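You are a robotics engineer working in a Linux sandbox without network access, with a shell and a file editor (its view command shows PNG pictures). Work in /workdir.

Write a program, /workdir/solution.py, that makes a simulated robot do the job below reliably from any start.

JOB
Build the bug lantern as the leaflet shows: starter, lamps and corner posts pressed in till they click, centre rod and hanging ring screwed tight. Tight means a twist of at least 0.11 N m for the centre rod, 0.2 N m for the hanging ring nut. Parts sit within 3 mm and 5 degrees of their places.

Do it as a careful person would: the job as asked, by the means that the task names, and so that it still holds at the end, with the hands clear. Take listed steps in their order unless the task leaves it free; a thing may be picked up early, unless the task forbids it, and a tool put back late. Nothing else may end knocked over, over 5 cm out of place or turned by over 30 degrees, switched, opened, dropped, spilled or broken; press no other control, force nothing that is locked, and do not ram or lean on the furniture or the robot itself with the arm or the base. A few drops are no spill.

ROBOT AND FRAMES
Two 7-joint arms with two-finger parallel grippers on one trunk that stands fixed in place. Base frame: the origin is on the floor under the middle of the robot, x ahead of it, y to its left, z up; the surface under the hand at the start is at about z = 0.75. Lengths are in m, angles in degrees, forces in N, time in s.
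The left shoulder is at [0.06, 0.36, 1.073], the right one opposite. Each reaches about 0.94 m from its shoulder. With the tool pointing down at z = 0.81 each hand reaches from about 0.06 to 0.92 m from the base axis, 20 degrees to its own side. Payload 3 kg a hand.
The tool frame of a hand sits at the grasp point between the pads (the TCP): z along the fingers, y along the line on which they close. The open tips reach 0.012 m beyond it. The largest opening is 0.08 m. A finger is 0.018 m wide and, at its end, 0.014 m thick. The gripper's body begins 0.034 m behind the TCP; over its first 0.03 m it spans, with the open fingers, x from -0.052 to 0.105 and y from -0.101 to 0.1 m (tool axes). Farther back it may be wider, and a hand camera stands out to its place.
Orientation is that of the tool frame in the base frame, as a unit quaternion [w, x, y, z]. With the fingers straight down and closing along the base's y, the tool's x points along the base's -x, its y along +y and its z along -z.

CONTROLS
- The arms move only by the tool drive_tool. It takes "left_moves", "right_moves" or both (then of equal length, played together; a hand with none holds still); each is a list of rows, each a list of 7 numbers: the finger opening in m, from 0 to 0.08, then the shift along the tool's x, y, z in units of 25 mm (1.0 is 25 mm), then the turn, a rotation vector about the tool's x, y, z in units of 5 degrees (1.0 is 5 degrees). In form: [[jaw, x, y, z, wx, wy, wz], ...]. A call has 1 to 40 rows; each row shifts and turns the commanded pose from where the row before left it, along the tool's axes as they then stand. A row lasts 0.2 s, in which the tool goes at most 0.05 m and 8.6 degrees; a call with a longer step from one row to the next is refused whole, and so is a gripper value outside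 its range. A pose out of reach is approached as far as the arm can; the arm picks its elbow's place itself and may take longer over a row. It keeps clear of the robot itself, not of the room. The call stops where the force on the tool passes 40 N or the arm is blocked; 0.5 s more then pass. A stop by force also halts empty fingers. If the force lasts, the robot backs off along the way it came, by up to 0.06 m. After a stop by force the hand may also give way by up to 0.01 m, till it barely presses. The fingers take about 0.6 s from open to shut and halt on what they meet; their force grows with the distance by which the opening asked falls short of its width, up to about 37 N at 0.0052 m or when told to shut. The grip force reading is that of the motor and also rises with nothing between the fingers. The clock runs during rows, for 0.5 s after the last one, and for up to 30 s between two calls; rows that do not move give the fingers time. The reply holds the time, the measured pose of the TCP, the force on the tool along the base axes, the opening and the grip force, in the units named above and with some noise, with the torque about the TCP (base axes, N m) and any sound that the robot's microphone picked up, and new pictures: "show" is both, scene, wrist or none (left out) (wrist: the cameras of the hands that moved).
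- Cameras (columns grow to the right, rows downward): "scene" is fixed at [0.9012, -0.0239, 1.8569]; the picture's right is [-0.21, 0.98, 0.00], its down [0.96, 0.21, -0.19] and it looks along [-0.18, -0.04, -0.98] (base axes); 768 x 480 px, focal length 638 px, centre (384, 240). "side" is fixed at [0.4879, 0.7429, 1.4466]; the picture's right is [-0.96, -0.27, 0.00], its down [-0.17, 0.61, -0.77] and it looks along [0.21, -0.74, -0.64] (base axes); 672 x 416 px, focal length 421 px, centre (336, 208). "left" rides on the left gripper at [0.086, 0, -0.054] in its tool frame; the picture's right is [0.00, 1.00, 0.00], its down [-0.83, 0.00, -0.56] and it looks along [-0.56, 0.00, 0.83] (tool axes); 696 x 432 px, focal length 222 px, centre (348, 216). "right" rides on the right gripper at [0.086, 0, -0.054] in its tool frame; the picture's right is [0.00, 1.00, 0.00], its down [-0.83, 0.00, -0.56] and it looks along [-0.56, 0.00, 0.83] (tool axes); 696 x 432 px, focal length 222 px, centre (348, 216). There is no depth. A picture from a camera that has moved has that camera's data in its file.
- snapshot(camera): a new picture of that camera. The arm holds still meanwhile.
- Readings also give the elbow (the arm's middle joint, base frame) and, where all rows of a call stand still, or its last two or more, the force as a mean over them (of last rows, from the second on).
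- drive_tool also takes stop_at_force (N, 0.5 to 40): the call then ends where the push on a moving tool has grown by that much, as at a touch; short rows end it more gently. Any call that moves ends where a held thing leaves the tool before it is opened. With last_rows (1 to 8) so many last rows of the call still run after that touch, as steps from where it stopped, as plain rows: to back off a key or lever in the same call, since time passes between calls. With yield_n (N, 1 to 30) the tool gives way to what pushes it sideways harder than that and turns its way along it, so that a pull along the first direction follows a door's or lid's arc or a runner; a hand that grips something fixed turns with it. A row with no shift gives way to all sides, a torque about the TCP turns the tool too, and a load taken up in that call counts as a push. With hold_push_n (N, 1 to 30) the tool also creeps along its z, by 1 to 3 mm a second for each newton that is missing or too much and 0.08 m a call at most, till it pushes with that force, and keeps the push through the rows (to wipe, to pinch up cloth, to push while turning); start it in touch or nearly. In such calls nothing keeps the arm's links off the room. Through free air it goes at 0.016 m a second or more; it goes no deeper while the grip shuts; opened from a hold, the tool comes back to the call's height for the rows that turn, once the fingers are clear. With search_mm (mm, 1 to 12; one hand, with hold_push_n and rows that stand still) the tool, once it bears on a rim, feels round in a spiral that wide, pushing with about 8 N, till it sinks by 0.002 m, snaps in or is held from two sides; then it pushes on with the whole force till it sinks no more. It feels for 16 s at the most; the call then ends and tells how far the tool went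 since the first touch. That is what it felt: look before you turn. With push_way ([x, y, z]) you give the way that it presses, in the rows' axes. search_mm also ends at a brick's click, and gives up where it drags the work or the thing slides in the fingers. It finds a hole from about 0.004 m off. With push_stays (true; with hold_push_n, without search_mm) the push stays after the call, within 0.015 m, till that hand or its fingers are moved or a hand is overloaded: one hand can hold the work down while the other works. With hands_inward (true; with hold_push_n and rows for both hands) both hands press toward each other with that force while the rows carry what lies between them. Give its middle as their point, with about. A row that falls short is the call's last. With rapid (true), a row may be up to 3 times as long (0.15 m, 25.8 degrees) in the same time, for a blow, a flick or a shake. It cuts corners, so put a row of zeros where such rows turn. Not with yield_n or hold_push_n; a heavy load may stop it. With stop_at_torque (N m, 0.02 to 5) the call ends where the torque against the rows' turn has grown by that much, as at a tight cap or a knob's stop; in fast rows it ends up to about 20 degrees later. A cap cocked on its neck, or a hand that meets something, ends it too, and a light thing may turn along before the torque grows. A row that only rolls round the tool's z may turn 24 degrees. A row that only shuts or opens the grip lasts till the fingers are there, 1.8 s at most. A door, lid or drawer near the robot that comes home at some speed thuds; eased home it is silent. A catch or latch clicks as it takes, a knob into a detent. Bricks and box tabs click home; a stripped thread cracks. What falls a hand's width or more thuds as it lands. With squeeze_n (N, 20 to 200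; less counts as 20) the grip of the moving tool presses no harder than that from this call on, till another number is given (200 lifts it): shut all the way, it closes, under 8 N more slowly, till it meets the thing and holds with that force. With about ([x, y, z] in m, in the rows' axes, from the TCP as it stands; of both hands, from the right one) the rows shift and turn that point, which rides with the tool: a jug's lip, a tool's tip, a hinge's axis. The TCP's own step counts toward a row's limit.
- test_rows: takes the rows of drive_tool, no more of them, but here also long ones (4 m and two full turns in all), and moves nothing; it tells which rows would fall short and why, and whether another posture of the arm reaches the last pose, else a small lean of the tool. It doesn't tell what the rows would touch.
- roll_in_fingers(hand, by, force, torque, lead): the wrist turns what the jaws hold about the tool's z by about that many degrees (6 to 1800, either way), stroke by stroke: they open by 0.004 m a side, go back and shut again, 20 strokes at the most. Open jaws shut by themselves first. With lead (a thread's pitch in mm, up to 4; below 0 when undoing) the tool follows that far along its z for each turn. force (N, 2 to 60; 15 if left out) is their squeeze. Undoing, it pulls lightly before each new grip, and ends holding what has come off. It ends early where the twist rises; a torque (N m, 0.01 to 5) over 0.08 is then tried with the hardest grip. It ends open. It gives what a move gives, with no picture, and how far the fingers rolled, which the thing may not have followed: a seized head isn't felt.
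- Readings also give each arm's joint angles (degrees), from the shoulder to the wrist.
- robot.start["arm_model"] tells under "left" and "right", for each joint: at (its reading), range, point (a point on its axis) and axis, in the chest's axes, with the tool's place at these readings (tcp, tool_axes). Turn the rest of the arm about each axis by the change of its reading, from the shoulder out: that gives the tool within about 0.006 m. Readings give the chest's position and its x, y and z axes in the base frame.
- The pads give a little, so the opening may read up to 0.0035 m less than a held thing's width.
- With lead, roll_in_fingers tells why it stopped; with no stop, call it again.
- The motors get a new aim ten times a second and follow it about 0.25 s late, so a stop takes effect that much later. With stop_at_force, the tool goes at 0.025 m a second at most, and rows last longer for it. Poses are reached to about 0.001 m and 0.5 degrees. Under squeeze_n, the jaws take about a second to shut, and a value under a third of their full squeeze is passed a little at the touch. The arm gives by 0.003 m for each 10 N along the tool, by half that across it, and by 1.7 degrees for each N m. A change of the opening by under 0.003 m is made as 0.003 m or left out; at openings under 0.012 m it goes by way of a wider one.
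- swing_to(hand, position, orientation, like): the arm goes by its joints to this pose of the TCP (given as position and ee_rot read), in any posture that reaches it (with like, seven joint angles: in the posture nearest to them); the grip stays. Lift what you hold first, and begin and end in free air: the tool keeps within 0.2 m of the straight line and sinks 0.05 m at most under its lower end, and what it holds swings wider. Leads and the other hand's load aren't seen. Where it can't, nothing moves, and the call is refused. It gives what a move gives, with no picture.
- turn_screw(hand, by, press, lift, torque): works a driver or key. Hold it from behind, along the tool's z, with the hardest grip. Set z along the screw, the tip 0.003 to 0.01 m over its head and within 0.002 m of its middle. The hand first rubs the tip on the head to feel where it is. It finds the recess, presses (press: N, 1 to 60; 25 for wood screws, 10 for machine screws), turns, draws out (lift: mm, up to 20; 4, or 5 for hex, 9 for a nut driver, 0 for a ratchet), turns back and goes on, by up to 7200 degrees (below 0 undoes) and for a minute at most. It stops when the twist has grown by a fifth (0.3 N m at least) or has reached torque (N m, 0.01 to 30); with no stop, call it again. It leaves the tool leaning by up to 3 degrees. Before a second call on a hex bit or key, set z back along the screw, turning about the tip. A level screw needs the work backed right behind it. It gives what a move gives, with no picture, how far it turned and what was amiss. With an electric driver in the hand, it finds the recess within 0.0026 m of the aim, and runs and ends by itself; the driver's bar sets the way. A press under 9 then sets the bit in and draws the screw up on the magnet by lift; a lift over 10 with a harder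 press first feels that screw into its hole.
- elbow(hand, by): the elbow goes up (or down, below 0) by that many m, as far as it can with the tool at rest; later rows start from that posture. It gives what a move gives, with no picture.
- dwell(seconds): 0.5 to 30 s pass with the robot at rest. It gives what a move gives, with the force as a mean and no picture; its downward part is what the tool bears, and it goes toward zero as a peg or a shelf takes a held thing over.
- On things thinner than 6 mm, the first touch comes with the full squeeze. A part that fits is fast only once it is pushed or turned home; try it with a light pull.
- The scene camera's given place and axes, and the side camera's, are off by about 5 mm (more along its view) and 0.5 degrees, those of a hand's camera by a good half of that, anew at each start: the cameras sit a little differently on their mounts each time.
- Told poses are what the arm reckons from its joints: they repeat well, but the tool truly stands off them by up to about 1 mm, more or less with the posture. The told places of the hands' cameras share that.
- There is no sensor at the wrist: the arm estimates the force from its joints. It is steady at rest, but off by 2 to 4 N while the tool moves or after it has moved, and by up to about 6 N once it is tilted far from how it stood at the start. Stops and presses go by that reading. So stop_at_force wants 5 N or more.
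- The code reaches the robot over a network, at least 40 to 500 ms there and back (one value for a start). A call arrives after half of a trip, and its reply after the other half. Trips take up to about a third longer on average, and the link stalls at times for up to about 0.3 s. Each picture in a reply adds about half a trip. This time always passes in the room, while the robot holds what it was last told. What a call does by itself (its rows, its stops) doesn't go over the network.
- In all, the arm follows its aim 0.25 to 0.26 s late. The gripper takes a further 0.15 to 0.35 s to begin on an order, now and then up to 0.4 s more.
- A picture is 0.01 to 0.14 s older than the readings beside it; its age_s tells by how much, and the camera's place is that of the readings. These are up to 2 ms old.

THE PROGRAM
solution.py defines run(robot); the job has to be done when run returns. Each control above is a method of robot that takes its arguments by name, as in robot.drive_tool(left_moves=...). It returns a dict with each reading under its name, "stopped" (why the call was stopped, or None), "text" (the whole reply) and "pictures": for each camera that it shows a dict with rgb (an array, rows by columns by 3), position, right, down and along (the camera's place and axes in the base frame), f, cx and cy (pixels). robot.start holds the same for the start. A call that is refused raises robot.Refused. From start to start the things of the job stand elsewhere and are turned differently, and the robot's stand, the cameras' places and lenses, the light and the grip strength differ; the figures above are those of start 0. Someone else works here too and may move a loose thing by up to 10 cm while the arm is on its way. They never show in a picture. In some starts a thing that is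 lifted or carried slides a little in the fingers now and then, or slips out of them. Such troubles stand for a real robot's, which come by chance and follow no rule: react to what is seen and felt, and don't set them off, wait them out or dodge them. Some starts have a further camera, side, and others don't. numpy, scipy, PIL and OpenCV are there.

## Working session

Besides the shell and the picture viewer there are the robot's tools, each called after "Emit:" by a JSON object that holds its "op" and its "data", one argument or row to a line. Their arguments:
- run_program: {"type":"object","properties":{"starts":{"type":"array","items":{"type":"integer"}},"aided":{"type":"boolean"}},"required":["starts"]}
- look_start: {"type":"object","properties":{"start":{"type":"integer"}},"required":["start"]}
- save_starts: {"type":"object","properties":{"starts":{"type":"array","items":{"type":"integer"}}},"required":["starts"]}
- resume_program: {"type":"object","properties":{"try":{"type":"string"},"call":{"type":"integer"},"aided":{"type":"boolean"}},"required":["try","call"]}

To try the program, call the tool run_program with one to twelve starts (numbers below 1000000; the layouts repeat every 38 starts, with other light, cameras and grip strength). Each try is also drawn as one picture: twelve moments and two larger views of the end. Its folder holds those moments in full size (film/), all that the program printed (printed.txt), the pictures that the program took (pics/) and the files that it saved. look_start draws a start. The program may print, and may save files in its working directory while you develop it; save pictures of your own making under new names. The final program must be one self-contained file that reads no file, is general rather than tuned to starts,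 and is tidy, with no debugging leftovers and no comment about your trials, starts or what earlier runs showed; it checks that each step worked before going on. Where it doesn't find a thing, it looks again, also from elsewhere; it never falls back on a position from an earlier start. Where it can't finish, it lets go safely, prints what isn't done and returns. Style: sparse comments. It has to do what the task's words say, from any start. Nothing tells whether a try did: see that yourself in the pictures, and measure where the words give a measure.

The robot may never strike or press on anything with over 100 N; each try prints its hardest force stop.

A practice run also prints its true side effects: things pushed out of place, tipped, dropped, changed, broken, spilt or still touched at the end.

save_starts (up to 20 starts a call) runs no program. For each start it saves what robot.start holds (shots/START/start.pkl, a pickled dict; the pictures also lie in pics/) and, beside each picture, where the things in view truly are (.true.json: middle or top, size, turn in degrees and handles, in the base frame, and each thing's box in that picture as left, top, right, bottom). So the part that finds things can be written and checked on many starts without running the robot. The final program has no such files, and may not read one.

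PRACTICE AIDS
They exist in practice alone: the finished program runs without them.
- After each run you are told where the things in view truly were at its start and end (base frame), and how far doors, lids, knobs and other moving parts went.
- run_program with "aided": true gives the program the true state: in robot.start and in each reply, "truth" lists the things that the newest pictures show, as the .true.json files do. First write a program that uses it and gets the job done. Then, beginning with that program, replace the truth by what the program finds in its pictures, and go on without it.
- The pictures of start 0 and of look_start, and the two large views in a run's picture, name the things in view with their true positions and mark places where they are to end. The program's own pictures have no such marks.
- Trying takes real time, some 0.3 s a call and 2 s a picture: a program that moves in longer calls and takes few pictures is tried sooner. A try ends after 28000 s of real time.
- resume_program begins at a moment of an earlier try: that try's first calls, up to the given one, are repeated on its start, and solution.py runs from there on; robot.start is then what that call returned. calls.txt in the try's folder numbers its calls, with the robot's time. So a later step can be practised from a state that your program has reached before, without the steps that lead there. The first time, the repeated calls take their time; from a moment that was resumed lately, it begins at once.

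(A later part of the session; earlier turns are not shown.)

```bash
cd /workdir; cat src/e_plan.py
```

```text
# ---------------------------------------------------------------- planning

THREAD, PITCH = 6.0, 1.0
FIRST_TURN, STROKE, NUDGE = 60.0, 180.0, 20.0
FREE_RUN = 360 * THREAD / PITCH - NUDGE
HOVER, BEARING = 55.0, 2.5
PARTNERS = {}


@dataclass(eq=False)
class Thing:
    """Its place is in the frame of its holder (a hand or another thing) if it has one; None while it is lost."""
    kind: Kind
    place: np.ndarray = None
    holder: object = None
    done: bool = False
    fallen: bool = False
    turned: float = 0.0
    twists: tuple = ()

    @property
    def pose(self):
        return self.place if self.holder is None else self.holder.pose @ self.place

    @property
    def known(self):
        return self.place is not None and (not isinstance(self.holder, Thing) or self.holder.known)

    @property
    def tight(self):
        """Whether the last twists that it took show it to be tight; the fewer they are, the more they must show."""
        return any(np.mean(self.twists[-n:]) > self.kind.tight * (1 + 0.55 / np.sqrt(n)) for n in range(2, len(self.twists) + 1))

    def put(self, pose, holder=None):
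        self.holder, self.place = holder, pose if holder is None else inv(holder.pose) @ pose


@dataclass(eq=False)
class Grip:
    """tool is the tool's pose in the part's frame. The jaws come at it turned by skew, and square it up as they shut;
    they stand wider than the part by `spare`. With a scoop the tool first goes through those poses. With a drag
    (x, y, angle) the fingertips only press on the part."""
    tool: np.ndarray
    spot: Spot
    cost: float
    skew: float = 0.0
    spare: float = 12.0
    scoop: tuple = ()
    drag: tuple = None

    def at(self, pose):
        tool = pose @ (self.scoop[0] if self.scoop else self.tool)
        return spun(tool, tool[:3, 3], Z, self.skew) if self.skew else tool

    @property
    def opening(self):
        return min(80.0, self.spot.width + self.spare + abs(self.skew) / 2.5)

    @property
    def release(self):
        return self.spot.width + 6


@dataclass(eq=False)
class Placing:
    """seat is the part's pose in the holder's frame; the hand lets go when the part is `early` mm above it."""
    holder: Thing
    seat: np.ndarray
    early: float
    cost: float


@functools.cache
def hand_volume(gap):
    """The boxes of the fingers and those of the rest of the hand."""
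    fingers = np.array(FINGER_BOXES) + [0, 0, gap / 2, gap / 2, 0, 0]
    return np.vstack([fingers, fingers[:, [0, 1, 3, 2, 4, 5]] * [1, 1, -1, -1, 1, 1]]), np.array(HAND_BOXES) + [-2, 2] * 3


def room(points, tool, gap, most=12.0):
    """How far the hand at this pose stays from the points, up to `most`."""
    local = tool[:3, :3].T.astype(np.float32) @ points.T - (tool[:3, 3] @ tool[:3, :3]).astype(np.float32)[:, None]
    local = local[:, (local[2] < 11 + most) & (abs(local[0]) < 116 + most) & (abs(local[1]) < 106 + most)]
    fingers, body = hand_volume(round(gap))
    for boxes, p in ((fingers, local[:, abs(local[0]) < 10 + most]), (body, local[:, local[2] < most - 32])):
        x, y, z = (np.maximum(boxes[:, 2 * k, None] - p[k], p[k] - boxes[:, 2 * k + 1, None]) for k in range(3))
        most = np.maximum(np.maximum(x, y), z).min(initial=most)
    return float(most)


def headroom(tool, gap):
    """The heights of the fingers and of the rest of the hand above the table."""
    return [(boxes.reshape(-1, 3, 2) * tool[2, :3, None]).min(2).sum(1).min() + tool[2, 3] - TABLE for boxes in hand_volume(round(gap))]


def pointing(target, way, lean):
    """A pose at the target whose camera and wrist lie toward the horizontal direction `way`."""
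    return shift(target) @ turn(Z, np.degrees(np.arctan2(way[1], way[0]))) @ turn(Y, lean) @ turn(X, 180)


def dragged(tool, move):
    """The stages of a shift along x and y with a turn about the tool, as transforms in the base frame."""
    return [shift(s * move[0], s * move[1], 0) @ spun(UP, tool[:3, 3], Z, s * move[2]) for s in np.arange(1, 9) / 8]


def all_grips(kind, pose=UP):
    level = np.cross(Z, pose[:3, 2]) @ pose[:3, :3]
    levelled = turn(Z, np.degrees(np.arctan2(level[1], level[0])) if np.linalg.norm(level) > 0.3 else 0)
    leans = [turn(Y, lean) @ turn(X, 180) for lean in (*range(-180, 180, 15), -127, -53, -10, 10, 53, 127)]
    return [Grip(shift(spot.x, 0, spot.z) @ (levelled if spot.spins is ROUND else UP) @ spin @ lean, spot, spot.cost)
            for spot in kind.spots for spin in spot.spins for lean in leans]


def scoop(edge, span, depth, first, last, floor):
    """How to raise a plate's edge on one pad, that reaches `depth` past it, while the hand leans from `first` to `last`.
    The edge's frame has y along the plate's upper normal and z toward the opposite edge. Returns the tool's poses and
    the opening."""
    slope = angle_between(edge[:3, 2], Z) - 90
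    sink = np.clip(apply(edge, [0, 0, span])[2] - floor, 0, 20) * (slope < 45)
    rise, askew = max(0, 80 - last - slope), np.radians(np.clip(90 - slope - first, 0, 80))
    opening, poses = min(80, max(18, (8 + depth * np.sin(askew)) / np.cos(askew))), []
    for s in np.linspace(0, 1, 7):
        raised = above(edge, -s * sink) @ shift(0, 0, span) @ turn(X, s * rise) @ shift(0, 0, -span)
        lean = first + min(1, 2 * s) * (last - first)
        poses.append(raised @ turn(X, max(0, 90 - slope - s * rise - lean)) @ shift(0, opening / 2, depth - 10))
    inward = np.r_[unit(poses[0][:2, 1]), 0]
    return [shift(-(4 + depth / 3) * inward) @ poses[0]] + [shift(2 * inward) @ T for T in poses], opening


def standing(kind, grip, leeway):
    """How the part has to be tilted for the hand to stand it up with this grip; None if that cannot be done.
    With leeway the hand may let go so much higher, and lean so much farther."""
    for tilt in (0, kind.rights):
        pose = turn(unit(np.cross(Z, grip.tool[:3, 2])), tilt)
        tool = above(pose, TABLE - apply(pose, kind.shape.skin)[:, 2].min()) @ grip.tool
        fingers, body = headroom(tool, grip.release)
        if angle_between(tool[:3, 2], -Z) < 56 + leeway and max(2 - fingers, 8 - body) < leeway:
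            return pose
    return None


def apart_on(kind, held, grip):
    """Whether the other hand can come to this grip on a held part, and the first draw back, without touching."""
    pairs = [(skin_of([(BODY, a.tool)] + finger_bodies(a.tool, a.opening)), b) for a, b in ((held, grip), (grip, held))]
    return room(kind.shape.skin, grip.tool, grip.opening) > 2 and all(
        room(points, g.tool @ shift(0, 0, -back), g.opening) > 9 for back in (0, 25, 50) for points, g in pairs)


@functools.cache
def end_grips(kind):
    ends = {S[2, 2] > 0: S for S in kind.turns}.values()
    return [replace(g, tool=S @ g.tool) for g in all_grips(kind) if g.tool[2, 2] < -0.99 and g.cost < 10 for S in ends]


def partners(kind, held):
    """The grips from an end by which the other hand can take over a part that is held from the side."""
    key = kind.name, *np.round(held.tool[:3] * [10, 10, 10, 0.2]).ravel()
    if key not in PARTNERS:
        PARTNERS[key] = [g for g in end_grips(kind) if kind.long and abs(g.tool[:3, 2] @ held.tool[:3, 2]) < 0.65
                         and np.linalg.norm((g.tool - held.tool)[:3, 3]) > 35 and apart_on(kind, held, g)]
    return PARTNERS[key]


class Planner:
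    def __init__(self, hands, things):
        self.hands, self.things, self.failed, self.middle = hands, things, [], 0.0
        self.base, self.rack, self.tray, self.leaflet, *self.parts = things

    def other(self, hand):
        return self.hands[hand is self.hands[0]]

    def bodies(self, *without):
        return [(t.kind.shape, t.pose) for t in self.things if t.known and t not in without and t.holder not in without]

    def has_failed(self, hand, pose):
        """Whether the hand has come to grief at this pose, or over it."""
        return any(h is hand and np.linalg.norm((T - pose)[:2, 3]) + apart(T, pose)[1] < 8 and -5 < (T - pose)[2, 3] < 130
                   for h, T in self.failed)

    def strain(self, hand, tools, gaps, points, stroke=0.0, lean=64.0):
        """How awkward each pose is for the hand, coming down from above; infinite where it cannot be done."""
        leans = angle_between(tools[:, :3, 2], -Z)
        costs, upright = np.full(len(tools), np.inf), np.flatnonzero(leans < lean)
        if not len(upright):
            return costs
        keys = np.c_[tools[upright].reshape(-1, 16), gaps[upright]].round(2) + 0.0
        _, first, back = np.unique(keys, axis=0, return_index=True, return_inverse=True)
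        poses, gaps = tools[upright[first]], gaps[upright[first]]
        joints, miss = hand.arm.solve(poses)
        end, balls = joints[:, 6] - hand.side * stroke, hand.arm.knuckles(joints)
        links = np.minimum(cKDTree(points).query(balls, distance_upper_bound=LINK + 30)[0], balls[..., 2] - TABLE).min(1) - LINK
        margin = np.minimum(joints - hand.arm.low, hand.arm.high - joints)
        found = np.maximum(0, [15, 15, 15, 22, 15, 15, 15] - margin).sum(1) / 7 + abs(joints[:, 6] - hand.joints[6]) / 500
        found += np.maximum(0, -hand.side * poses[:, 1, 3] - 120) / 20
        found[(miss > 1) | (links < 0) | (end < hand.arm.low[6]) | (end > hand.arm.high[6])] = np.inf
        near = points[np.linalg.norm(points[:, :2] - poses[:, :2, 3].mean(0), axis=1) < 330]
        for i in np.flatnonzero(found < np.inf):
            fingers, body = headroom(poses[i], gaps[i])
            free = 0.0 if fingers < 1 or self.has_failed(hand, poses[i]) else min(body, 12.0)
            for height in (0, 14, 40):
                free = room(near, above(poses[i], height), gaps[i], free) if free > 0.5 else free
            found[i] += 6 / (free + 0.5) + 12 / (links[i] + 4) if free > 0.5 else np.inf
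        costs[upright] = found[back.ravel()] + leans[upright] / 30 + np.maximum(0, leans[upright] - 50) / 5
        return costs

    @staticmethod
    def floor(part, pose):
        return apply(pose, part.kind.shape.skin)[:, 2].min() - TABLE

    def reaches(self, part, skews=(18, -18, 30, -30)):
        """The grips on a resting part that come from above with level jaws and keep off its support."""
        pose, floor, grips = part.pose, self.floor(part, part.pose), []
        slant, extras, spares = (0.3, (0, 4, 8, 11.5), (12, 6)) if part.fallen else (0.14, (0, 4), (12,))
        for grip in all_grips(part.kind.fallen if part.fallen else part.kind, pose):
            tool = pose @ grip.tool
            if tool[2, 2] < -0.45 and abs(tool[2, 1]) < slant:
                finger = headroom(tool, grip.opening)[0]
                lift = max(0, floor + 2.2 - finger)
                turns = (0, *skews) if grip.spot.amid and abs(pose[2, 2]) < 0.2 else (0,)
                grips += [Grip(inv(pose) @ above(tool, lift + extra), grip.spot,
                               grip.cost + extra ** 2 / 12 + (skew / 9) ** 2 + (12 - spare) / 2, skew, spare)
                          for extra, skew, spare in itertools.product(extras if finger < floor + 8 else (0,), turns, spares)
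                          if lift + extra < 15]
        return grips

    def scoops(self, hand, part):
        """Grips that begin with a finger slipped under an edge of a fallen plate."""
        pose, shape, grips = part.pose, part.kind.shape, []
        half, normal = shape.high.max(0) - shape.middle, pose[:3, 1] * np.sign(pose[2, 1])
        for (k, j), sign in itertools.product(((0, 2), (2, 0)), (1, -1)):
            inward = sign * pose[:3, k]
            rim = frame(apply(pose, shape.middle) - half[k] * inward - 1.5 * normal, np.cross(normal, inward), normal, inward)
            if rim[2, 2] > 0.15 or abs(rim[2, 0]) > 0.4:
                continue
            for along, depth, (first, last), spin in itertools.product(
                    np.linspace(-1, 1, 15) * (half[j] + 2), (12, 9, 6), ((22, 42), (22, 30), (15, 30), (8, 8)), HALVES):
                edge = rim @ shift(along, 0, 0)
                path, opening = scoop(edge, 2 * half[k], depth, first, last, TABLE + 4)
                cost = abs(along) / 15 + max(0, abs(along) + 9 - half[j]) + (12 - depth) / 1.5 + (22 - first) / 2 + (42 - last) / 12
                grips.append(Grip(inv(pose) @ edge @ shift(0, 1.5, depth - 7) @ spin, Spot(along, 0, 3, HALVES), cost,
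                                  spare=opening - 3, scoop=tuple(inv(pose) @ T @ spin for T in path)))
        grips = self.ranked(hand, grips, part)
        stages = np.reshape([pose @ g.scoop[i] for g in grips for i in (1, 3, 5, 7)], (-1, 4, 4))
        costs = self.strain(hand, stages, np.repeat([g.opening for g in grips], 4), skin_of(self.bodies(part)))
        return [replace(g, cost=(g.cost + c) / 2 + 8) for g, c in zip(grips, costs.reshape(-1, 4).max(1)) if c < np.inf]

    @staticmethod
    def touches(part):
        """Ways to set the fingertips on the back of a lying part: close together at its foot, or apart along it."""
        pose, shape, grips = part.pose, part.kind.shape, []
        skin, sideways = apply(pose, shape.skin), unit(np.cross(pose[:3, 2], Z))
        for (z, gap), yaw in itertools.product(((12, 4), (61, 20), (78, 20)), range(0, 360, 30)):
            askew, point, way = abs(wrap(yaw, 180)), apply(pose, [0, 0, z]), apply(turn(Z, yaw), sideways)
            if abs(pose[2, 2]) < 0.3 and not part.kind.plate and z < 2 * shape.middle[2] and (gap < 10 or askew < 45):
                top = skin[np.linalg.norm((skin - point)[:, :2], axis=1) < gap / 2 + 18, 2].max()
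                grips += [Grip(inv(pose) @ pointing([*(point - short * way)[:2], top + 3], way, -lean) @ shift(8.75, 0, -10),
                               Spot(0, z, gap - 12, [yaw]), 55 + short + abs(lean - 45) / 5 + askew / 45)
                          for lean in (10, 30, 45, 52) for short in (0, 4, 8)]
        return grips

    def drags(self, hand, part):
        """Ways to drag a part that lies beyond any grip to where it can be gripped, or at least toward there."""
        start, points, skin = part.pose, skin_of(self.bodies(part)), apply(part.pose, part.kind.shape.skin[::8])
        tree = cKDTree(points[points[:, 2] > TABLE + self.floor(part, start) + 2, :2])
        least = np.minimum(3 if part.fallen else 8, tree.query(skin[:, :2])[0].min() + np.linspace(-1, 0 if part.fallen else 6, 8))
        right, left = self.tray.pose[1, 3] - 230, self.rack.pose[1, 3] + 230

        def hardship(T):
            ends = (apply(T @ start, np.outer([0.25, 1.75], part.kind.shape.middle)) - hand.arm.points[0])[:, :2]
            remote = np.maximum(np.linalg.norm(ends, axis=1), 750) - 100 * abs(unit(ends) @ (T @ start)[:2, 2])
            return remote.min() - np.minimum(tree.query(apply(T, skin)[:, :2])[0], 35).mean()

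        touches, found, now = {}, [], hardship(UP)
        for touch in self.ranked(hand, self.touches(part), part):
            touches.setdefault((touch.spot.z, *touch.spot.spins), touch)
        for touch in list(touches.values())[:6]:
            tool = start @ touch.tool
            moves = RNG.uniform([-70, -90, -70], [30, 90, 70], (150, 3)) * RNG.uniform(0.4, 1, (150, 3))
            if part.fallen:
                lengths = RNG.choice([-1, 1], 75) * np.geomspace(12, 120, 75)
                moves[::2] = moves[::2] * RNG.uniform(0, 0.6, (75, 1)) ** 3 + np.outer(lengths, [*start[:2, 2], 0])
            stages = np.array([dragged(tool, move) for move in moves])
            swept = skin @ stages[..., :2, :3].swapaxes(2, 3) + stages[..., None, :2, 3]
            clear = (tree.query(swept)[0].min(2) > least).all(1)
            clear &= abs(swept[:, -1, :, 1] - (left + right) / 2).max(1) < max(left - right, np.ptp([left, right, *skin[:, 1]])) / 2
            clear &= hand.arm.solve(stages[:, -1] @ tool, hand.arm.solve(tool[None])[0])[1] < 1
            moves, stages = moves[clear], stages[clear]
            tools = (stages[:, 1::3] @ above(tool, -3 - BEARING)).reshape(-1, 4, 4)
            costs = self.strain(hand, tools, np.full(len(tools), touch.opening), points)
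            found += [(replace(touch, cost=touch.cost + cost / 2 + np.linalg.norm(move) / 40, drag=tuple(move)), T, now - hardship(T))
                      for move, T, cost in zip(moves, stages[:, -1], costs.reshape(-1, 3).max(1)) if cost < np.inf]
        ways, onward = [], self.prospects(hand, part, self.reaches(part, (18, -18))) if found else []
        onward = [g for g in onward if g.spare > 6]
        for way, T, gain in sorted(found, key=lambda f: f[0].cost - f[2] / 3)[:30]:
            part.put(T @ start)
            ways += [replace(way, cost=way.cost + g.cost / 4) for g in self.ranked(hand, onward, part)[:1]]
            ways += [replace(way, cost=way.cost + 100 - gain / 3)] if gain > 8 else []
        part.put(start)
        return ways

    def ranked(self, hand, grips, part, stroke=0.0):
        """Those of the grips that the hand can take on the part, easiest first."""
        costs = self.strain(hand, np.reshape([g.at(part.pose) for g in grips], (-1, 4, 4)),
                            np.array([g.opening for g in grips]), skin_of(self.bodies()), stroke)
        others = skin_of(self.bodies(part))
        return sorted((replace(g, cost=g.cost + c) for g, c in zip(grips, costs)
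                       if c < np.inf and room(others, g.at(part.pose), g.spot.width, 1) > 0), key=lambda g: g.cost)

    def picks(self, hand, part):
        return self.ranked(hand, self.reaches(part), part) + (self.scoops(hand, part) if part.fallen and part.kind.plate else [])

    def vacancies(self, kind, holder):
        """The free seats or slots for a part of this kind, in the holder's frame."""
        seats = kind.seats if holder is self.base else SLOTS.get((holder.kind.name, kind.name), ())
        taken = [t.place[:3, 3] for t in self.things if t.holder is holder]
        return [seat for seat in seats if all(np.linalg.norm(seat[:3, 3] - p) > 12 for p in taken)]

    def placings(self, hand, part, grips, holder, seats=None):
        """For each grip, the easiest way to set the part into a free seat of the base or the rack, or None."""
        kind = part.kind
        seats = seats or [seat @ S for seat in self.vacancies(kind, holder) for S in kind.turns]
        ways = list(itertools.product(seats, (0, 4, 7) if kind.shape is GRID else (0,)))
        if not ways or not grips:
            return [None] * len(grips)
        gaps, points = np.repeat([g.release for g in grips], len(ways)), skin_of(self.bodies(part))
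        poses, tools = np.array([above(holder.pose @ seat, early) for seat, early in ways]), np.array([g.tool for g in grips])
        costs = np.max([self.strain(hand, (poses @ turn(Z, -angle) @ tools[:, None]).reshape(-1, 4, 4), gaps, points, lean=kind.lean)
                        for angle in (0, FIRST_TURN)[:1 + (kind.fastening == 'screw')]], 0).reshape(len(grips), -1)
        far_first = [-0.01, 0.04 * hand.side * (kind.shape is LAMP), 0]
        costs += [3 + early / 7 + holder.pose[:3, :3] @ seat[:3, 3] @ far_first for seat, early in ways]
        if kind.fastening == 'press':
            costs += np.maximum(0, angle_between(abs(tools[:, :3, 2]), Z) - 20)[:, None] / 2
            costs[np.linalg.norm(tools[:, :2, 3], axis=1) > 7] = np.inf
        return [Placing(holder, *ways[row.argmin()], row.min()) if row.min() < np.inf else None for row in costs]

    def prospects(self, hand, part, grips):
        """The grips, costed by what follows: a seat, the other hand, standing the part up or just turning it round."""
        def detour(grip):
            if partners(part.kind, grip):
                return 16
            return 25 if standing(part.kind, grip, 2) is not None else 50 + angle_between(grip.at(part.pose)[:3, 2], -Z) / 5

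        return [replace(g, cost=g.cost + (p.cost if p else detour(g)))
                for g, p in zip(grips, self.placings(hand, part, grips, self.base)) if p or part.holder is None]

    def meeting(self, giver):
        """The other hand's grip and the part's pose in which to hand the held part over; None if there are none."""
        taker, part, held = self.other(giver), giver.part, giver.grip.tool
        grips, ways = partners(part.kind, giver.grip), []
        for grip, placing in zip(grips, self.placings(taker, part, grips, self.base)):
            y, z = unit(giver.side * (grip.tool - held)[:3, 2]), -unit((grip.tool + held)[:3, 2])
            between = frame((grip.tool + held)[:3, 3] / 2, np.cross(y, z), y, z)
            ways += [(replace(grip, cost=grip.cost + placing.cost), shift(x, self.middle, TABLE + 330) @ turn(Z, yaw) @ inv(between))
                     for x in (580, 680) for yaw in (0, 25, -25) if placing]
        if not ways:
            return None
        poses, tools, points = np.array([T for _, T in ways]), np.array([g.tool for g, _ in ways]), skin_of(self.bodies(part))
        costs = [g.cost for g, _ in ways] + sum(
            self.strain(hand, poses @ T @ shift(0, 0, -back), np.full(len(ways), 80), points) / 2
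            for hand, T in ((giver, held), (taker, tools)) for back in (0, 90))
        return ways[costs.argmin()] if costs.min() < np.inf else None

    def choose_pick(self, parts):
        """The part, hand and grip that lead to a seat most easily."""
        pairs = list(itertools.product(parts, self.hands))
        ways = [(part, hand, g) for part, hand in pairs for g in self.prospects(hand, part, self.picks(hand, part))]
        if all(g.cost > 50 for _, _, g in ways):
            ways += [(part, hand, g) for part, hand in pairs if part.holder is None for g in self.drags(hand, part)]
        if not ways:
            self.failed.clear()
            raise Setback(f'there is no way to take the {parts[0].kind.name}')
        return min(ways, key=lambda way: way[2].cost)

    def grounded(self, thing, pose, within=5.0, tilt=8.0):
        """The pose set down flat on the table or in the tray beneath it, if it is nearly so."""
        shape = thing.kind.shape
        middle = apply(pose, shape.middle)
        up = max(((pose @ S)[:3, :3] @ rest[2, :3] for rest in thing.kind.rests for S in thing.kind.turns), key=lambda up: up[2])
        if angle_between(up, Z) < tilt:
            pose = spun(pose, middle, unit(np.cross(up, Z)), angle_between(up, Z))
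        in_tray = thing in self.parts and any((abs(apply(inv(t.pose), middle)[:2]) < [124, 164]).all()
                                              for t in (self.rack, self.tray) if t.known)
        drop = apply(pose, shape.skin)[:, 2].min() - TABLE - 4 * in_tray
        return above(pose, -drop * (drop < within))

    def free_places(self, hand, rest, points):
        """Poses like the given one, in every yaw, in which the hand can lay its part clear of everything, with costs."""
        part, shape, tree = hand.part, hand.part.kind.shape, cKDTree(points[points[:, 2] > TABLE + 6, :2])
        (x, right, _), left = self.tray.pose[:3, 3], self.rack.pose[1, 3]
        sites = np.array(list(itertools.product(x + np.arange(shape.radius - 100, 200, 12), np.arange(right - 144, left + 145, 12), [TABLE])))
        far = np.maximum(np.linalg.norm((sites - hand.arm.points[0])[:, :2], axis=1) - 700, 0)
        for yaw in range(0, 360, 20):
            lying, poses = turn(Z, yaw) @ shift(-apply(rest, shape.middle)) @ rest, []
            free = tree.query(sites[:, None, :2] + apply(lying, shape.skin[::len(shape.skin) // 40])[:, :2])[0].min(1)
            merit = np.where((free > 9) & (far < 150), np.minimum(free, 45) - far / 5 + 6 * RNG.random(len(sites)), -np.inf)
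            while len(poses) < 10 and merit.max() > -np.inf:
                site = sites[merit.argmax()]
                merit[np.linalg.norm(sites - site, axis=1) < 45] = -np.inf
                T = self.grounded(part, shift(site) @ lying, 100)
                fingers, body = headroom(T @ hand.grip.tool, hand.grip.release)
                poses.append(above(T, max(0, self.floor(part, T) + 2 - fingers, 8 - body)))
            costs = self.strain(hand, np.reshape(poses, (-1, 4, 4)) @ hand.grip.tool, np.full(len(poses), hand.grip.release), points)
            yield from [(T, cost) for T, cost in zip(poses, costs) if cost < np.inf][:3]

    def laying(self, hand):
        """The pose in which to set the held part down so that it is easiest to go on from there."""
        part, points = hand.part, skin_of(self.bodies(hand.part))
        held, best = part.place, (np.inf, None)
        for rest in () if part.kind.plate else (hand.source, standing(part.kind, hand.grip, 7)):
            onward = {}
            for pose, cost in [] if rest is None else list(self.free_places(hand, rest, points)):
                part.put(self.grounded(part, pose, 100, 30))
                onward = onward or {h: self.prospects(h, part, self.reaches(part, ())) for h in self.hands}
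                after = [g.cost for h in self.hands for g in self.ranked(h, onward[h], part)]
                best = min(best, (cost / 2 + min(after, default=100) + RNG.random(), pose), key=lambda way: way[0])
        part.place, part.holder = held, hand
        return best[1]

    def wrench(self, part, spot, leans, span):
        """The hand and grip for turning a started part through the span."""
        grips = [Grip(shift(0, 0, spot.z) @ spin @ turn(Y, lean) @ turn(X, 180), spot, 0.0) for spin in spot.spins for lean in leans]
        ends, ways = part.pose @ turn(Z, -span) @ np.array([g.tool for g in grips]), []
        for hand in self.hands:
            costs = self.strain(hand, ends, np.full(len(ends), grips[0].opening), skin_of(self.bodies(part)))
            costs += apart(hand.pose, part.pose)[0] / 200
            ways += [(hand, g) for g in self.ranked(hand, [replace(g, cost=c) for g, c in zip(grips, costs)], part, span)]
        if all(g.cost == np.inf for _, g in ways):
            self.failed.clear()
            raise Setback(f'there is no way to turn the {part.kind.name}')
        return min(ways, key=lambda way: way[1].cost)

    def arm_room(self, hand, poses, joints, stance=None):
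        """How far the hand and its arm stay from the other one, as that stands or at the given pose and joint angles."""
        other = self.other(hand)
        pose, angles = stance or (other.pose, other.joints)
        load = [(other.part.kind.shape, other.part.pose)] if other.part else []
        points = skin_of([(BODY, pose)] + finger_bodies(pose, other.gap) + load)[::4]
        mine, theirs = hand.arm.knuckles(joints).reshape(-1, 3), other.arm.knuckles(angles[None])[0]
        hand_to_arm = min(room(theirs.astype(np.float32), T, 80, 100 + LINK) for T in poses) - LINK
        arm_to_arm = np.linalg.norm(mine[:, None] - theirs, axis=2).min() - 2 * LINK
        if hand.part:
            carried = skin_of([(hand.part.kind.shape, T @ hand.part.place) for T in poses])[::5]
            hand_to_arm = min(hand_to_arm, room(carried, pose, 80, 100))
        return min(hand_to_arm, arm_to_arm, cKDTree(points).query(mine)[0].min() - LINK,
                   *[room(points, T, 80, 100) for T in poses])

    def route(self, hand, goal, berth=35.0):
        """Poses that lead up, across and down to the goal, clear of everything; None if there are none."""
        points = skin_of(self.bodies(*[h.part for h in self.hands if h.part]))
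        tree, load = cKDTree(points), apply(hand.part.place, hand.part.kind.shape.skin[::3]) if hand.part else np.zeros((1, 3))
        for level in max(hand.pose[2, 3], goal[2, 3]) + np.arange(0, 260, 25):
            a, b = (above(T, level - T[2, 3]) for T in (hand.pose, goal))
            first, last = hand.arm.solve(a[None], hand.joints), hand.arm.solve(b[None])
            steps = np.linspace(0, 1, 60)[:, None]
            joints = first[0] + steps * (last[0] - first[0])
            poses = hand.arm.forward(joints)[0]
            ends = [untwist(inv(P) @ T) * (miss < 2) for P, T, miss in ((poses[0], a, first[1]), (poses[-1], b, last[1]))]
            poses = np.array([P @ twist(ends[0] + s * (ends[1] - ends[0])) for P, s in zip(poses, steps)])
            length = np.r_[0, np.cumsum([max(np.divide(apart(*pair), (44, 8))) for pair in zip(poses, poses[1:])])]
            keep = np.searchsorted(length, np.linspace(0, length[-1], int(1.25 * length[-1]) + 2) - 1e-9)
            poses, joints = poses[keep], joints[keep]
            if (tree.query(np.vstack([apply(T, load) for T in poses]), distance_upper_bound=30)[0].min() > 22
                    and tree.query(hand.arm.knuckles(joints), distance_upper_bound=LINK + 30)[0].min() > LINK + 15
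                    and all(room(points, T, 80, 20) >= 20 for T in poses)):
                joints = np.vstack([joints, hand.arm.solve(goal[None], joints[-1])[0]])
                return [*poses, goal] if self.arm_room(hand, [*poses[1:], goal], joints[1:]) > berth else None
        return None
```

```bash
cd /workdir; sed -n 1,310p src/f_job.py
```

```text
# ---------------------------------------------------------------- the job

STEPS = {'centre rod': 1, 'starter': 1, 'lamp': 2, 'wire grid': 2, 'corner post': 4, 'guard panel': 4, 'roof': 1,
         'hanging ring': 1}
AREA, TRAY_AREA, LEAFLET_AREA = (560, 1000, -600, 640), (620, 860, -500, 600), (880, 1150, -300, 400)
LOOKOUTS = ((650, 280), (800, 330), (730, 90))

# How far a part may have slid in the fingers, along and round the tool's axes: hardly, a little, a lot.
SLIDES = ([1.2, 0.4, 1.2, 0.6, 1.2, 0.6], [4, 0.7, 6, 1, 7, 1], [6, 2, 8, 6, 14, 8])


def around(pose):
    x, y = pose[:2, 3]
    return x - 150, x + 150, y - 150, y + 150


class Job(Planner):
    def __init__(self, robot):
        names = ['base', 'rack', 'tray', 'leaflet'] + [name for name, count in STEPS.items() for _ in range(count)]
        super().__init__([Hand(robot, 'left'), Hand(robot, 'right')], [Thing(KINDS[name]) for name in names])
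        self.robot, self.wholes, self.shaken = robot, {}, False
        for (holder, name), slots in SLOTS.items():
            for part, slot in zip(self.all(name), slots):
                part.holder, part.place = getattr(self, holder), slot

    def all(self, name):
        return [part for part in self.parts if part.kind.name == name]

    # ------------------------------------------------------------ seeing

    def whole(self, thing):
        """The thing's kind, with whatever stands in it as part of its shape."""
        contents = [(part.kind.shape, part.place) for part in self.parts if part.holder is thing]
        key = [place.tobytes() for _, place in contents]
        if contents and self.wholes.get(thing, (None,))[0] != key:
            self.wholes[thing] = key, replace(thing.kind, shape=joined([(thing.kind.shape, UP)] + contents))
        return self.wholes[thing][1] if contents else thing.kind.fallen if thing.fallen else thing.kind

    def look(self, hand):
        view = hand.look()
        view.blockers += self.other(hand).bodies()
        log_view(self, hand, view)  # dev
        return view

    def refit(self, thing, views):
        """Corrects the pose of a resting thing from the pictures. Returns how well it shows there."""
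        pose, credit = track(self.whole(thing), thing.pose, views, self.bodies(thing))
        log_fit(self, thing, pose, credit)  # dev
        if credit > CREDIT:
            thing.put(self.grounded(thing, pose, 4, 3) if thing.fallen else pose)
        return credit

    def showing(self, part, views):
        """How well a part shows in its seat or slot."""
        credit = max(settle(part.kind, part.pose, [view], self.bodies(part), 1.2, 1.2, 0.8)[1] for view in views)
        note('  showing', part.kind.name, '%.2f' % credit, versus(part.kind, part.pose))  # dev
        return credit

    def seek(self, thing, views, region=AREA, least=CREDIT, tries=3):
        """Searches the pictures for a thing that shows better than `least`. Returns whether it was found."""
        kind, others = self.whole(thing), self.bodies(thing)
        rivals = [self.rack, self.tray] if thing in (self.rack, self.tray) else self.all(kind.name)
        taken, best = [t.pose for t in rivals if t is not thing and t.known], (None, least)
        homes = [(holder, seat) for holder in (self.base, self.rack, self.tray) if thing.fallen for seat in self.vacancies(kind, holder)]
        hints = [holder.pose @ seat for holder, seat in homes] + ([thing.pose] if thing.fallen and thing.known else [])
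        hints = [T for T in hints if region[2] < T[1, 3] < region[3]]
        for _ in range(tries):
            pose, credit = search(kind, views, region, others, taken, hints)
            if pose is not None and thing is self.base:
                A, B = sorted((pose @ S for S in HALVES), key=lambda T: thing.known and apart(T, thing.pose)[1])
                about_turn = contrast(kind.shape, A, B, views, others) < -0.25 * thing.known
                pose, credit = settle(kind, B if about_turn else A, views, others, 1)
            log_fit(self, thing, pose, credit, 'seek')  # dev
            best = (pose, credit) if credit > best[1] else best
            if best[1] > GOOD + 0.05:
                break
        if best[0] is None:
            return False
        upright = max((best[0] @ S for S in kind.turns), key=lambda T: round(T[2, 2], 1))
        thing.put(upright if thing.fallen else self.grounded(thing, upright))
        self.refit(thing, views)
        for holder, slot in homes:
            if holder is not self.base and alike(kind, thing.pose, holder.pose @ slot, 7, 16):
                thing.holder, thing.place, thing.fallen = holder, slot, False
        return True

    def look_from(self, hand, x, y, height=240, way=-X):
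        shoulder = hand.arm.points[0][:2]
        reach = np.array([x, y]) - shoulder
        hand.jaw = hand.jaw if hand.part else 80
        self.travel(hand, pointing([*(shoulder + reach * min(1, 725 / np.linalg.norm(reach))), TABLE + height], way, 0))
        return self.look(hand)

    def look_round(self, offset=0.0):
        views = []
        for hand in self.hands:
            if not hand.part:
                views += [self.look_from(hand, x + offset, self.middle + hand.side * (y + offset)) for x, y in LOOKOUTS]
                self.park(hand)
        return views

    def survey(self):
        first = [View(self.robot.start['pictures'][hand.name], hand.camera, hand.gap) for hand in self.hands]
        for view in first:
            calibrate([view])
        if self.seek(self.base, first, tries=1):
            self.middle = self.base.pose[1, 3]
        views = self.look_round() + first
        if not self.seek(self.base, views):
            self.require(self.base)
        for hand in self.hands:
            calibrate([view for view in views if view.source is hand.camera], self.base.pose)
        self.refit(self.base, views)
        log_mounts(self)  # dev
        roof, = self.all('roof')
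        self.seek(roof, views)
        for thing in (self.rack, self.tray):
            if not self.seek(thing, views, TRAY_AREA):
                self.require(thing)
        self.middle = (self.rack.pose[1, 3] + self.tray.pose[1, 3]) / 2
        self.seek(self.leaflet, views, LEAFLET_AREA)
        loose = [roof] + self.all('lamp') + self.all('starter') + self.all('hanging ring')
        for part in [part for part in loose if not self.seek(part, views)]:
            self.find(part)

    def tune(self, hand):
        """Calibrates the hand's camera on the base, seen from all round."""
        x, y = self.base.pose[:2, 3]
        views = [self.look_from(hand, x, y, height, way) for way, height in ((-X, 190), (Y, 120), (X, 190), (-Y, 120))
                 if hand.arm.solve(pointing([x, y, TABLE + height], way, 0)[None])[1][0] < 1]
        self.confirm(self.base, views[-1:])
        calibrate(views, self.base.pose)
        log_mounts(self)  # dev
        self.park(hand)

    def look_about(self, hand, thing):
        x, y = thing.pose[:2, 3]
        stands = [(-40, -70, -X), (30, 70, -X), (-20, 20, hand.side * Y), (-20, -20, -hand.side * Y)]
        return [self.look_from(hand, x + dx, y + dy, 240, way) for dx, dy, way in stands[:4 if thing.fallen else 2]]

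    def find(self, thing, least=CREDIT):
        """Looks for a thing round its last place, and then all over the table. Returns whether it was found."""
        if thing.known:
            hand = min(self.hands, key=lambda h: (bool(h.part), h.side * (self.middle - thing.pose[1, 3])))
            if self.seek(thing, self.look_about(hand, thing), around(thing.pose), max(least, GOOD - 0.1)):
                return True
        return any(self.seek(thing, self.look_round(offset), AREA, least) for offset in (-30, 30))

    def require(self, thing):
        if not self.find(thing):
            thing.place = None if thing in self.parts else thing.place
            raise Missing(f'the {thing.kind.name} is nowhere to be seen')

    def look_again(self, part):
        """Finds a part afresh. One that stood in a slot or seat is taken to be there unless it shows elsewhere."""
        holder, place, part.fallen = part.holder, part.place, part.holder is None and part in self.parts
        self.require(holder or part)
        x, y = part.pose[:2, 3]
        if holder and self.showing(part, [self.look_from(self.hands[int(y < self.middle)], x, y, 270)]) < GOOD:
            part.fallen = True
            if not self.find(part, GOOD) or alike(part.kind, part.pose, holder.pose @ place, 7, 10):
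                part.holder, part.place, part.fallen = holder, place, False

    def confirm(self, thing, views):
        """Makes sure that a thing is still where it was seen, and finds it if it is not."""
        outer = thing.holder or thing
        before, credit = outer.pose, self.refit(outer, views)
        if credit < GOOD or (thing is not outer and self.showing(thing, views) < GOOD):
            if not self.seek(outer, views, around(before), max(CREDIT, credit + 0.05), 1) and credit < CREDIT:
                self.require(outer)
                raise Setback(f'the {outer.kind.name} was not where it had been')
        if not alike(outer.kind, before, outer.pose, 15, 15):
            raise Setback(f'the {outer.kind.name} had moved')

    def sight(self, hand, views):
        """Measures how the part lies in the fingers."""
        part, best = hand.part, (0.15, hand.part.pose, 0)
        shape, others = part.kind.shape, self.bodies(part)
        for k, sigma in enumerate(SLIDES):
            if k < 2 or best[0] < 0.45:
                pose, quality, _ = fit(shape, hand.pose @ hand.taken, views, others, sigma, hand.pose)
                log_sight(self, hand, k, pose, quality)  # dev
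                best = max(best, (quality - 0.05 * k, pose, k), key=lambda f: f[0])
        part.put(best[1], hand)
        hand.taken = part.place if best[2] else hand.taken
        hand.grip = replace(hand.grip, tool=inv(part.place))

    def register(self, view, thing):
        """Corrects the view's own pose so that it shows the thing where the other hand's camera saw it."""
        seen, credit = settle(self.whole(thing), thing.pose, [view], self.bodies(thing), 1.5, 0.5)
        note('  watcher', untwist(inv(thing.pose) @ seen), round(credit, 2))  # dev
        if credit > CREDIT:
            view.tool = thing.pose @ inv(seen) @ view.tool

    def measure(self, hand, watcher, holder):
        """Measures the held part and its future holder against each other."""
        own, *side = (self.look(h) for h in (hand, watcher) if h)
        if hand.part.kind.shape is ROOF:  # it hides the lantern from its own hand's camera
            self.sight(hand, [own])
            for view in side:
                self.register(view, hand.part)
                self.confirm(holder, [view])
        else:
            self.confirm(holder, [own])
            for view in side:
                self.register(view, holder)
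            self.sight(hand, [own] + side)

    # ------------------------------------------------------------ moving

    def travel(self, hand, goal):
        path = self.route(hand, goal)
        if path is None:
            self.park(self.other(hand))
            path = self.route(hand, goal)
        if path is None:
            self.failed.append((hand, goal))
            raise Setback(f'the {hand.name} hand has no free way')
        hand.move(*path, still=2)
        if apart(hand.pose, goal)[0] > 6:
            hand.swing(goal)

    def park(self, hand):
        path = self.route(hand, pointing([500, self.middle / 2 + hand.side * 500, TABLE + 290], -X, 0), 0.0)
        if path:
            hand.move(*path)

    def watcher(self, worker, goals):
        """Brings the other hand's camera to where it sees the lantern from the side. Returns that hand, or None."""
        hand, centre = self.other(worker), self.base.pose[:3, 3]
        ways = [apply(turn(Z, -hand.side * angle), -X) for angle in (60, 85, 35, 110)]
        stands = [pointing(centre + r * way + 200 * Z, way, 30) for r in (230, 290) for way in ways]
        work, crosswise = worker.arm.solve(np.array(goals), worker.joints)[0], unit(goals[0][:2, 1])

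        def drawback(stand):
            offset = (stand[:3, 3] - centre)[:2]
            return 0.5 / (abs(unit(offset) @ crosswise) + 0.2) + np.linalg.norm(offset) / 200 + 0.3 * (apart(stand, hand.pose)[0] > 25)

        for stand in sorted(stands, key=drawback):
            joints, miss = hand.arm.solve(stand[None])
            if miss[0] < 1 and self.arm_room(worker, goals, work, (stand, joints[0])) > 35:
                if apart(stand, hand.pose)[0] < 25:
                    return hand
                path = self.route(hand, stand)
                if path:
                    hand.jaw = 80
                    hand.move(*path, still=2)
                    return hand
        self.park(hand)
        return None

    # ------------------------------------------------------------ taking

    def hover(self, hand, part, grip):
        over = above(grip.at(part.pose), HOVER)
        hand.jaw = 80 if room(skin_of(self.bodies()), over, 80) > 8 else grip.opening
        self.travel(hand, over)
        return self.look(hand)

    def approach(self, hand, part, grip):
        log_pick(self, hand, part, grip)  # dev
        views = [self.hover(hand, part, grip)]
        if part.holder is None and track(self.whole(part), part.pose, views, self.bodies(part))[1] < GOOD + 0.05:
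            views = self.look_about(hand, part) + [self.hover(hand, part, grip)]
        self.confirm(part, views)

    @staticmethod
    def shut_on(hand, grip):
        """Shuts the jaws. Returns whether they stand as far apart as the part is wide."""
        hand.open(0)
        width = grip.spot.width
        return max(0.55 * width, width - 4.2) < hand.gap < width + 1.8 + abs(grip.skew) / 6 + 6 * bool(grip.scoop)

    @staticmethod
    def take(hand, part, grip, goal):
        error = twist(untwist(inv(hand.pose) @ goal) * [1, 0, 1, 0, 1, 0])
        hand.source, hand.taken = part.pose, error @ inv(grip.tool)
        hand.part, hand.grip = part, Grip(inv(hand.taken), grip.spot, 0.0)
        part.place, part.holder, part.fallen = hand.taken, hand, False

    def seize(self, hand, part, grip):
        goal, name = grip.at(part.pose), part.kind.name
        if not self.ranked(hand, [grip], part):
            raise Setback(f'the {name} lies otherwise than it seemed to')
        self.failed.append((hand, goal))
        if hand.falls_short([above(goal, 45), goal]):
            raise Setback(f'the {name} is out of reach')
        hand.open(grip.opening)
        hand.move(above(goal, 45))
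        arrived = hand.lower(goal, 0, 2.5, 8) < 2.5
        if arrived and grip.scoop:
            *path, goal = (part.pose @ T for T in grip.scoop[1:])
            hand.move(*path, goal, stride=6)
        if not (arrived and self.shut_on(hand, grip)):
            note('bad grip', hand.jaw, hand.gap)  # dev
            hand.open(grip.opening)
            hand.lift(HOVER)
            self.look_again(part)
            raise Setback(f'the jaws missed the {name}')
        self.failed.pop()
        self.take(hand, part, grip, goal)

    def hand_over(self, giver, grip, pose):
        taker, part, back = self.other(giver), giver.part, shift(0, 0, -90)
        note('HAND OVER', part.kind.name, giver.name, grip_text(grip), brief(pose))  # dev
        self.travel(giver, pose @ giver.grip.tool)
        self.sight(giver, [self.look(giver)])
        taker.jaw, path = 80, self.route(taker, part.pose @ grip.tool @ back, 15)
```

```bash
cd /workdir; sed -n 311,610p src/f_job.py
```

```text
        self.failed.append((taker, pose @ grip.tool))
        if path is None:
            raise Setback(f'the {taker.name} hand has no free way')
        taker.move(*path, still=2)
        self.sight(giver, [self.look(giver), self.look(taker)])
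        goal = part.pose @ grip.tool
        if not apart_on(part.kind, giver.grip, grip):
            raise Setback(f'the {part.kind.name} has shifted in the fingers')
        taker.open(grip.opening)
        taker.move(goal @ shift(0, 0, -35))
        if taker.move(goal, stop_at_force=10) or not self.shut_on(taker, grip):
            taker.open(grip.opening)
            taker.move(goal @ back)
            raise Setback(f'the {taker.name} hand missed the {part.kind.name}')
        self.failed.pop()
        self.take(taker, part, grip, goal)
        taker.source, giver.part = giver.source, None
        giver.open(giver.grip.opening)
        giver.move(giver.pose @ back)
        self.park(giver)

    def drag(self, hand, part, grip):
        goal = grip.at(part.pose)
        hand.open(grip.opening)
        hand.move(above(goal, 20))
        hand.lower(goal, 12, 0)
        stages, pressing = dragged(goal, grip.drag), above(hand.pose, -BEARING)
        hand.move(pressing, *[T @ pressing for T in stages], stride=5)
        part.put(stages[-1] @ part.pose)
        hand.move(shift(-30 * unit(hand.pose[:2, 2]), 70) @ hand.pose)
        note('DRAGGED', np.round(grip.drag), versus(part.kind, part.pose))  # dev
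        self.require(part)

    def let_go(self, hand, holder=None):
        hand.part.put(hand.part.pose, holder)
        hand.part = None
        hand.open(hand.grip.release)

    def lay_down(self, hand):
        """Moves the held part to a resting place from which it is easier to take."""
        part = hand.part
        hand.lift(max(0, 30 + self.floor(part, hand.source) - self.floor(part, part.pose)))
        self.sight(hand, [self.look(hand)])
        pose = self.laying(hand)
        if pose is None:
            self.failed.clear()
            raise Setback(f'there is no place to lay the {part.kind.name}')
        goal = pose @ hand.grip.tool
        note('LAY', part.kind.name, brief(pose))  # dev
        self.travel(hand, above(goal, 25))
        self.sight(hand, [self.look(hand)])
        goal = pose @ hand.grip.tool
        hand.move(above(goal, 12))
        hand.lower(goal, 0, 3)
        self.let_go(hand)
        part.put(self.grounded(part, pose, 100, 30))
        hand.open(hand.grip.opening)
        hand.lift(60)
        self.require(part)

    # ------------------------------------------------------------ fitting

    def line_up(self, hand, watcher, placing):
        """Brings the held part just over its seat. Returns the tool's pose for letting go."""
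        part = hand.part
        for _ in range(3):
            self.measure(hand, watcher, placing.holder)
            goal = above(placing.holder.pose @ placing.seat, placing.early) @ inv(part.place)
            if not self.placings(hand, part, [hand.grip], placing.holder, [placing.seat])[0]:
                raise Setback(f'the {part.kind.name} has shifted in the fingers')
            sideways, angle = np.linalg.norm((goal - hand.pose)[:2, 3]), apart(goal, hand.pose)[1]
            note('  line up', (goal - hand.pose)[:3, 3], round(angle, 1))  # dev
            over = above(goal, part.kind.depth + 8 - placing.early)
            hand.move(over, still=2)
            if max(apart(over, hand.pose)) > 3:
                self.failed.append((hand, goal))
                raise Setback(f'the seat of the {part.kind.name} is out of reach')
            if sideways < 2.5 and angle < 2:
                break
        return goal

    @staticmethod
    def enter(hand, goal, placing, fastening):
        """Lowers the held part into its seat and makes it fast there. Returns whether that worked."""
        part, clicks, idle = hand.part, hand.clicks, hand.force
        beyond, slack = 0 if placing.early else 3, 5 if fastening == 'press' else min(2.7, 0.55 * part.kind.depth)
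        short = hand.lower(goal, beyond, slack)
        note('  lowered', round(short, 1))  # dev
        if short > slack and hand.clicks == clicks:
            hand.feel()
            short = hand.lower(above(hand.pose, (goal - hand.pose)[2, 3]), beyond, slack)
            note('  felt', round(short, 1), (hand.pose - goal)[:2, 3])  # dev
        if short > slack:
            return False
        if fastening == 'press':
            hand.press(clicks, idle)
            note('  pressed', hand.clicks - clicks)  # dev
            return hand.clicks > clicks or hand.tug()
        if fastening == 'screw':
            hand.move(*[spun(above(hand.pose, -1), part.pose[:3, 3], Z, -a) for a in np.linspace(0, FIRST_TURN, 13)])
        return True

    def insert(self, hand, placing):
        part, kind, holder = hand.part, hand.part.kind, placing.holder
        fastening = kind.fastening if holder is self.base else 'loose'
        end = placing.seat @ turn(Z, -FIRST_TURN * (fastening == 'screw'))
        goals = [holder.pose @ seat @ inv(part.place) for seat in (placing.seat, end)]
        log_placing(self, hand, placing)  # dev
        self.travel(hand, above(goals[0], kind.depth + 20))
        watcher = self.watcher(hand, goals) if holder is self.base else None
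        for attempt in range(3):
            goal = self.line_up(hand, watcher, placing)
            if self.enter(hand, goal, placing, fastening):
                break
            hand.lift(max(8, (goal - hand.pose)[2, 3] + kind.depth + 8))
        else:
            self.failed.append((hand, goal))
            raise Setback(f'the {kind.name} does not go in')
        self.let_go(hand, holder)
        part.place, part.turned, part.twists = end, FIRST_TURN, ()
        hand.lift(45)
        if self.showing(part, [self.look(h) for h in (hand, watcher) if h]) < CREDIT:
            self.look_again(part)
        part.done = part.holder is self.base and fastening != 'screw'
        note('DONE' if part.holder is self.base else 'BACK', kind.name)  # dev

    def centre_on(self, hand, part):
        """Looks at the lantern from the opposite side as well, so that the camera's errors cancel out."""
        first = self.base.pose
        hand.roll(STROKE)
        self.confirm(part, [self.look(hand)])
        hand.roll(-STROKE)
        note('  two sides', (first - self.base.pose)[:3, 3])  # dev
        self.base.put(shift((first - self.base.pose)[:3, 3] / 2) @ self.base.pose)

    def run_down(self, hand, part):
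        """Turns the held part stroke by stroke until it is nearly home."""
        while True:
            angle = min(STROKE, FREE_RUN - part.turned)
            part.turned += angle
            hand.roll(angle)
            if part.turned >= FREE_RUN:
                return
            part.put(part.pose, self.base)
            hand.open(16 if part.kind.shape is ROD else 44)
            hand.drive([np.r_[0, 0, PITCH * STROKE / 360, 0, 0, 0]])
            hand.roll(-STROKE)
            hand.open(0)
            part.put(part.pose, hand)

    @staticmethod
    def snug(hand, part, span):
        """Turns the held part on in small steps. The twist is what the torque drops by as the jaws open."""
        for _ in range(int(span / NUDGE)):
            hand.open(0)
            part.turned += NUDGE
            hand.move(spun(hand.pose, hand.pose[:3, 3], Z, -NUDGE), still=2)
            held = hand.torque[2]
            hand.open(hand.grip.release)
            part.twists += (held - hand.torque[2],)
            note('  TWIST', part.turned, round(part.twists[-1], 2), dev_turns())  # dev
            if part.tight:
                part.done = True
                return

    def tighten(self, part):
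        """Screws a started part on. The rod's tip is too thin for the last turn, so that is done at its hub."""
        running, (top, hub, *_) = part.turned < FREE_RUN, part.kind.spots
        if running:
            spot, leans, span = top, [0], STROKE
        elif part.kind.shape is ROD:
            spot, leans, span = hub, [45, -45, 52, -52], 3 * NUDGE
        else:
            spot, leans, span = top, [0], 6 * NUDGE
        hand, grip = self.wrench(part, spot, leans, span)
        self.park(self.other(hand))
        self.approach(hand, part, grip)
        if running:
            self.centre_on(hand, part)
        self.seize(hand, part, grip)
        try:
            if running:
                self.run_down(hand, part)
            else:
                self.snug(hand, part, span)
        finally:
            self.let_go(hand, self.base)
            part.place = above(part.kind.seats[0], -min(THREAD, PITCH * part.turned / 360)) @ turn(Z, yaw_of(part.place))
            hand.lift(45)

    def draw_in_base(self):
        """Slides the base to the near end of the gap between the trays, where both hands reach all of it."""
        middle = (self.rack.pose[:3, 3] + self.tray.pose[:3, 3]) / 2
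        pose = self.base.pose
        goal = shift(middle[0] - 55, middle[1], pose[2, 3]) @ turn(Z, 90 * round(yaw_of(pose) / 90))
        if np.linalg.norm((goal - pose)[:2, 3]) < 20:
            return
        ways = [(hand, g) for hand in self.hands for g in self.picks(hand, self.base)]
        hand, grip = min(ways, key=lambda way: way[1].cost)
        self.approach(hand, self.base, grip)
        self.seize(hand, self.base, grip)
        end = goal @ inv(self.base.place)
        try:
            hand.move(shift((hand.pose - end)[0, 3], 0, 0) @ end, end, stride=12)
        finally:
            self.let_go(hand)
            self.base.put(self.grounded(self.base, self.base.pose))
            hand.lift(60)
        self.confirm(self.base, [self.look(hand)])

    def put_in(self, hand, holder):
        """Sets the held part into the base or the rack. Returns whether there was a way to."""
        placing, = self.placings(hand, hand.part, [hand.grip], holder)
        if placing:
            self.insert(hand, placing)
        return bool(placing)

    def carry_on(self, hand):
        """Fits the held part, or moves it on to where it is easier to take."""
        if not self.put_in(hand, self.base):
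            meeting = self.meeting(hand)
            if meeting:
                self.hand_over(hand, *meeting)
            elif not self.put_in(hand, self.rack):
                self.lay_down(hand)

    def advance(self, name):
        """Takes the next step toward fitting the parts of this name."""
        parts = [part for part in self.all(name) if not part.done]
        for hand in self.hands:
            if hand.part:
                return self.carry_on(hand)
        if parts[0].holder is self.base:
            return self.tighten(parts[0])
        if not any(part.known for part in parts):
            self.require(parts[0])
        part, hand, grip = self.choose_pick([part for part in parts if part.known])
        self.approach(hand, part, grip)
        (self.drag if grip.drag else self.seize)(hand, part, grip)

    def take_stock(self):
        """After a setback: looks for what has left the fingers."""
        for hand in self.hands:
            hand.drive([], 2)
            part = hand.part
            if part and hand.gap < 1.2:
                part.put(part.pose)
                hand.part, part.fallen = None, True
                hand.open(30)
                self.require(part)

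    def persist(self, step, done=lambda: True, setbacks=14):
        for _ in range(40):
            try:
                if self.shaken:
                    self.take_stock()
                    self.shaken = False
                step()
                if done():
                    return
            except (Setback, self.robot.Refused) as setback:
                note(f'SETBACK: {setback}')  # dev
                self.shaken, setbacks = True, setbacks - (4 if isinstance(setback, Missing) else 1)
                if setbacks <= 0:
                    raise
        raise Setback('a step does not come to an end')

    def build(self):
        self.persist(self.survey, setbacks=6)
        self.persist(self.draw_in_base)
        for hand in self.hands:
            self.persist(lambda: self.tune(hand))
        for name, count in STEPS.items():
            for left in reversed(range(count)):
                self.persist(lambda: self.advance(name), lambda: sum(not part.done for part in self.all(name)) <= left)

    def withdraw(self):
        for hand in self.hands:
            with contextlib.suppress(Setback, self.robot.Refused):
                if hand.part and not self.put_in(hand, self.rack):
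                    self.lay_down(hand)
            with contextlib.suppress(Setback, self.robot.Refused):
                if hand.part:
                    hand.lower(above(hand.pose, TABLE + 15 - hand.pose[2, 3]), 0, 3)
                    self.let_go(hand)
                self.park(hand)


def run(robot):
    job = Job(robot)
    try:
        job.build()
    except (Setback, robot.Refused) as setback:
        undone = [part.kind.name for part in job.parts if not part.done]
        print(f'Stopped: {setback}. Not fitted: {", ".join(undone)}.')
    job.withdraw()
```

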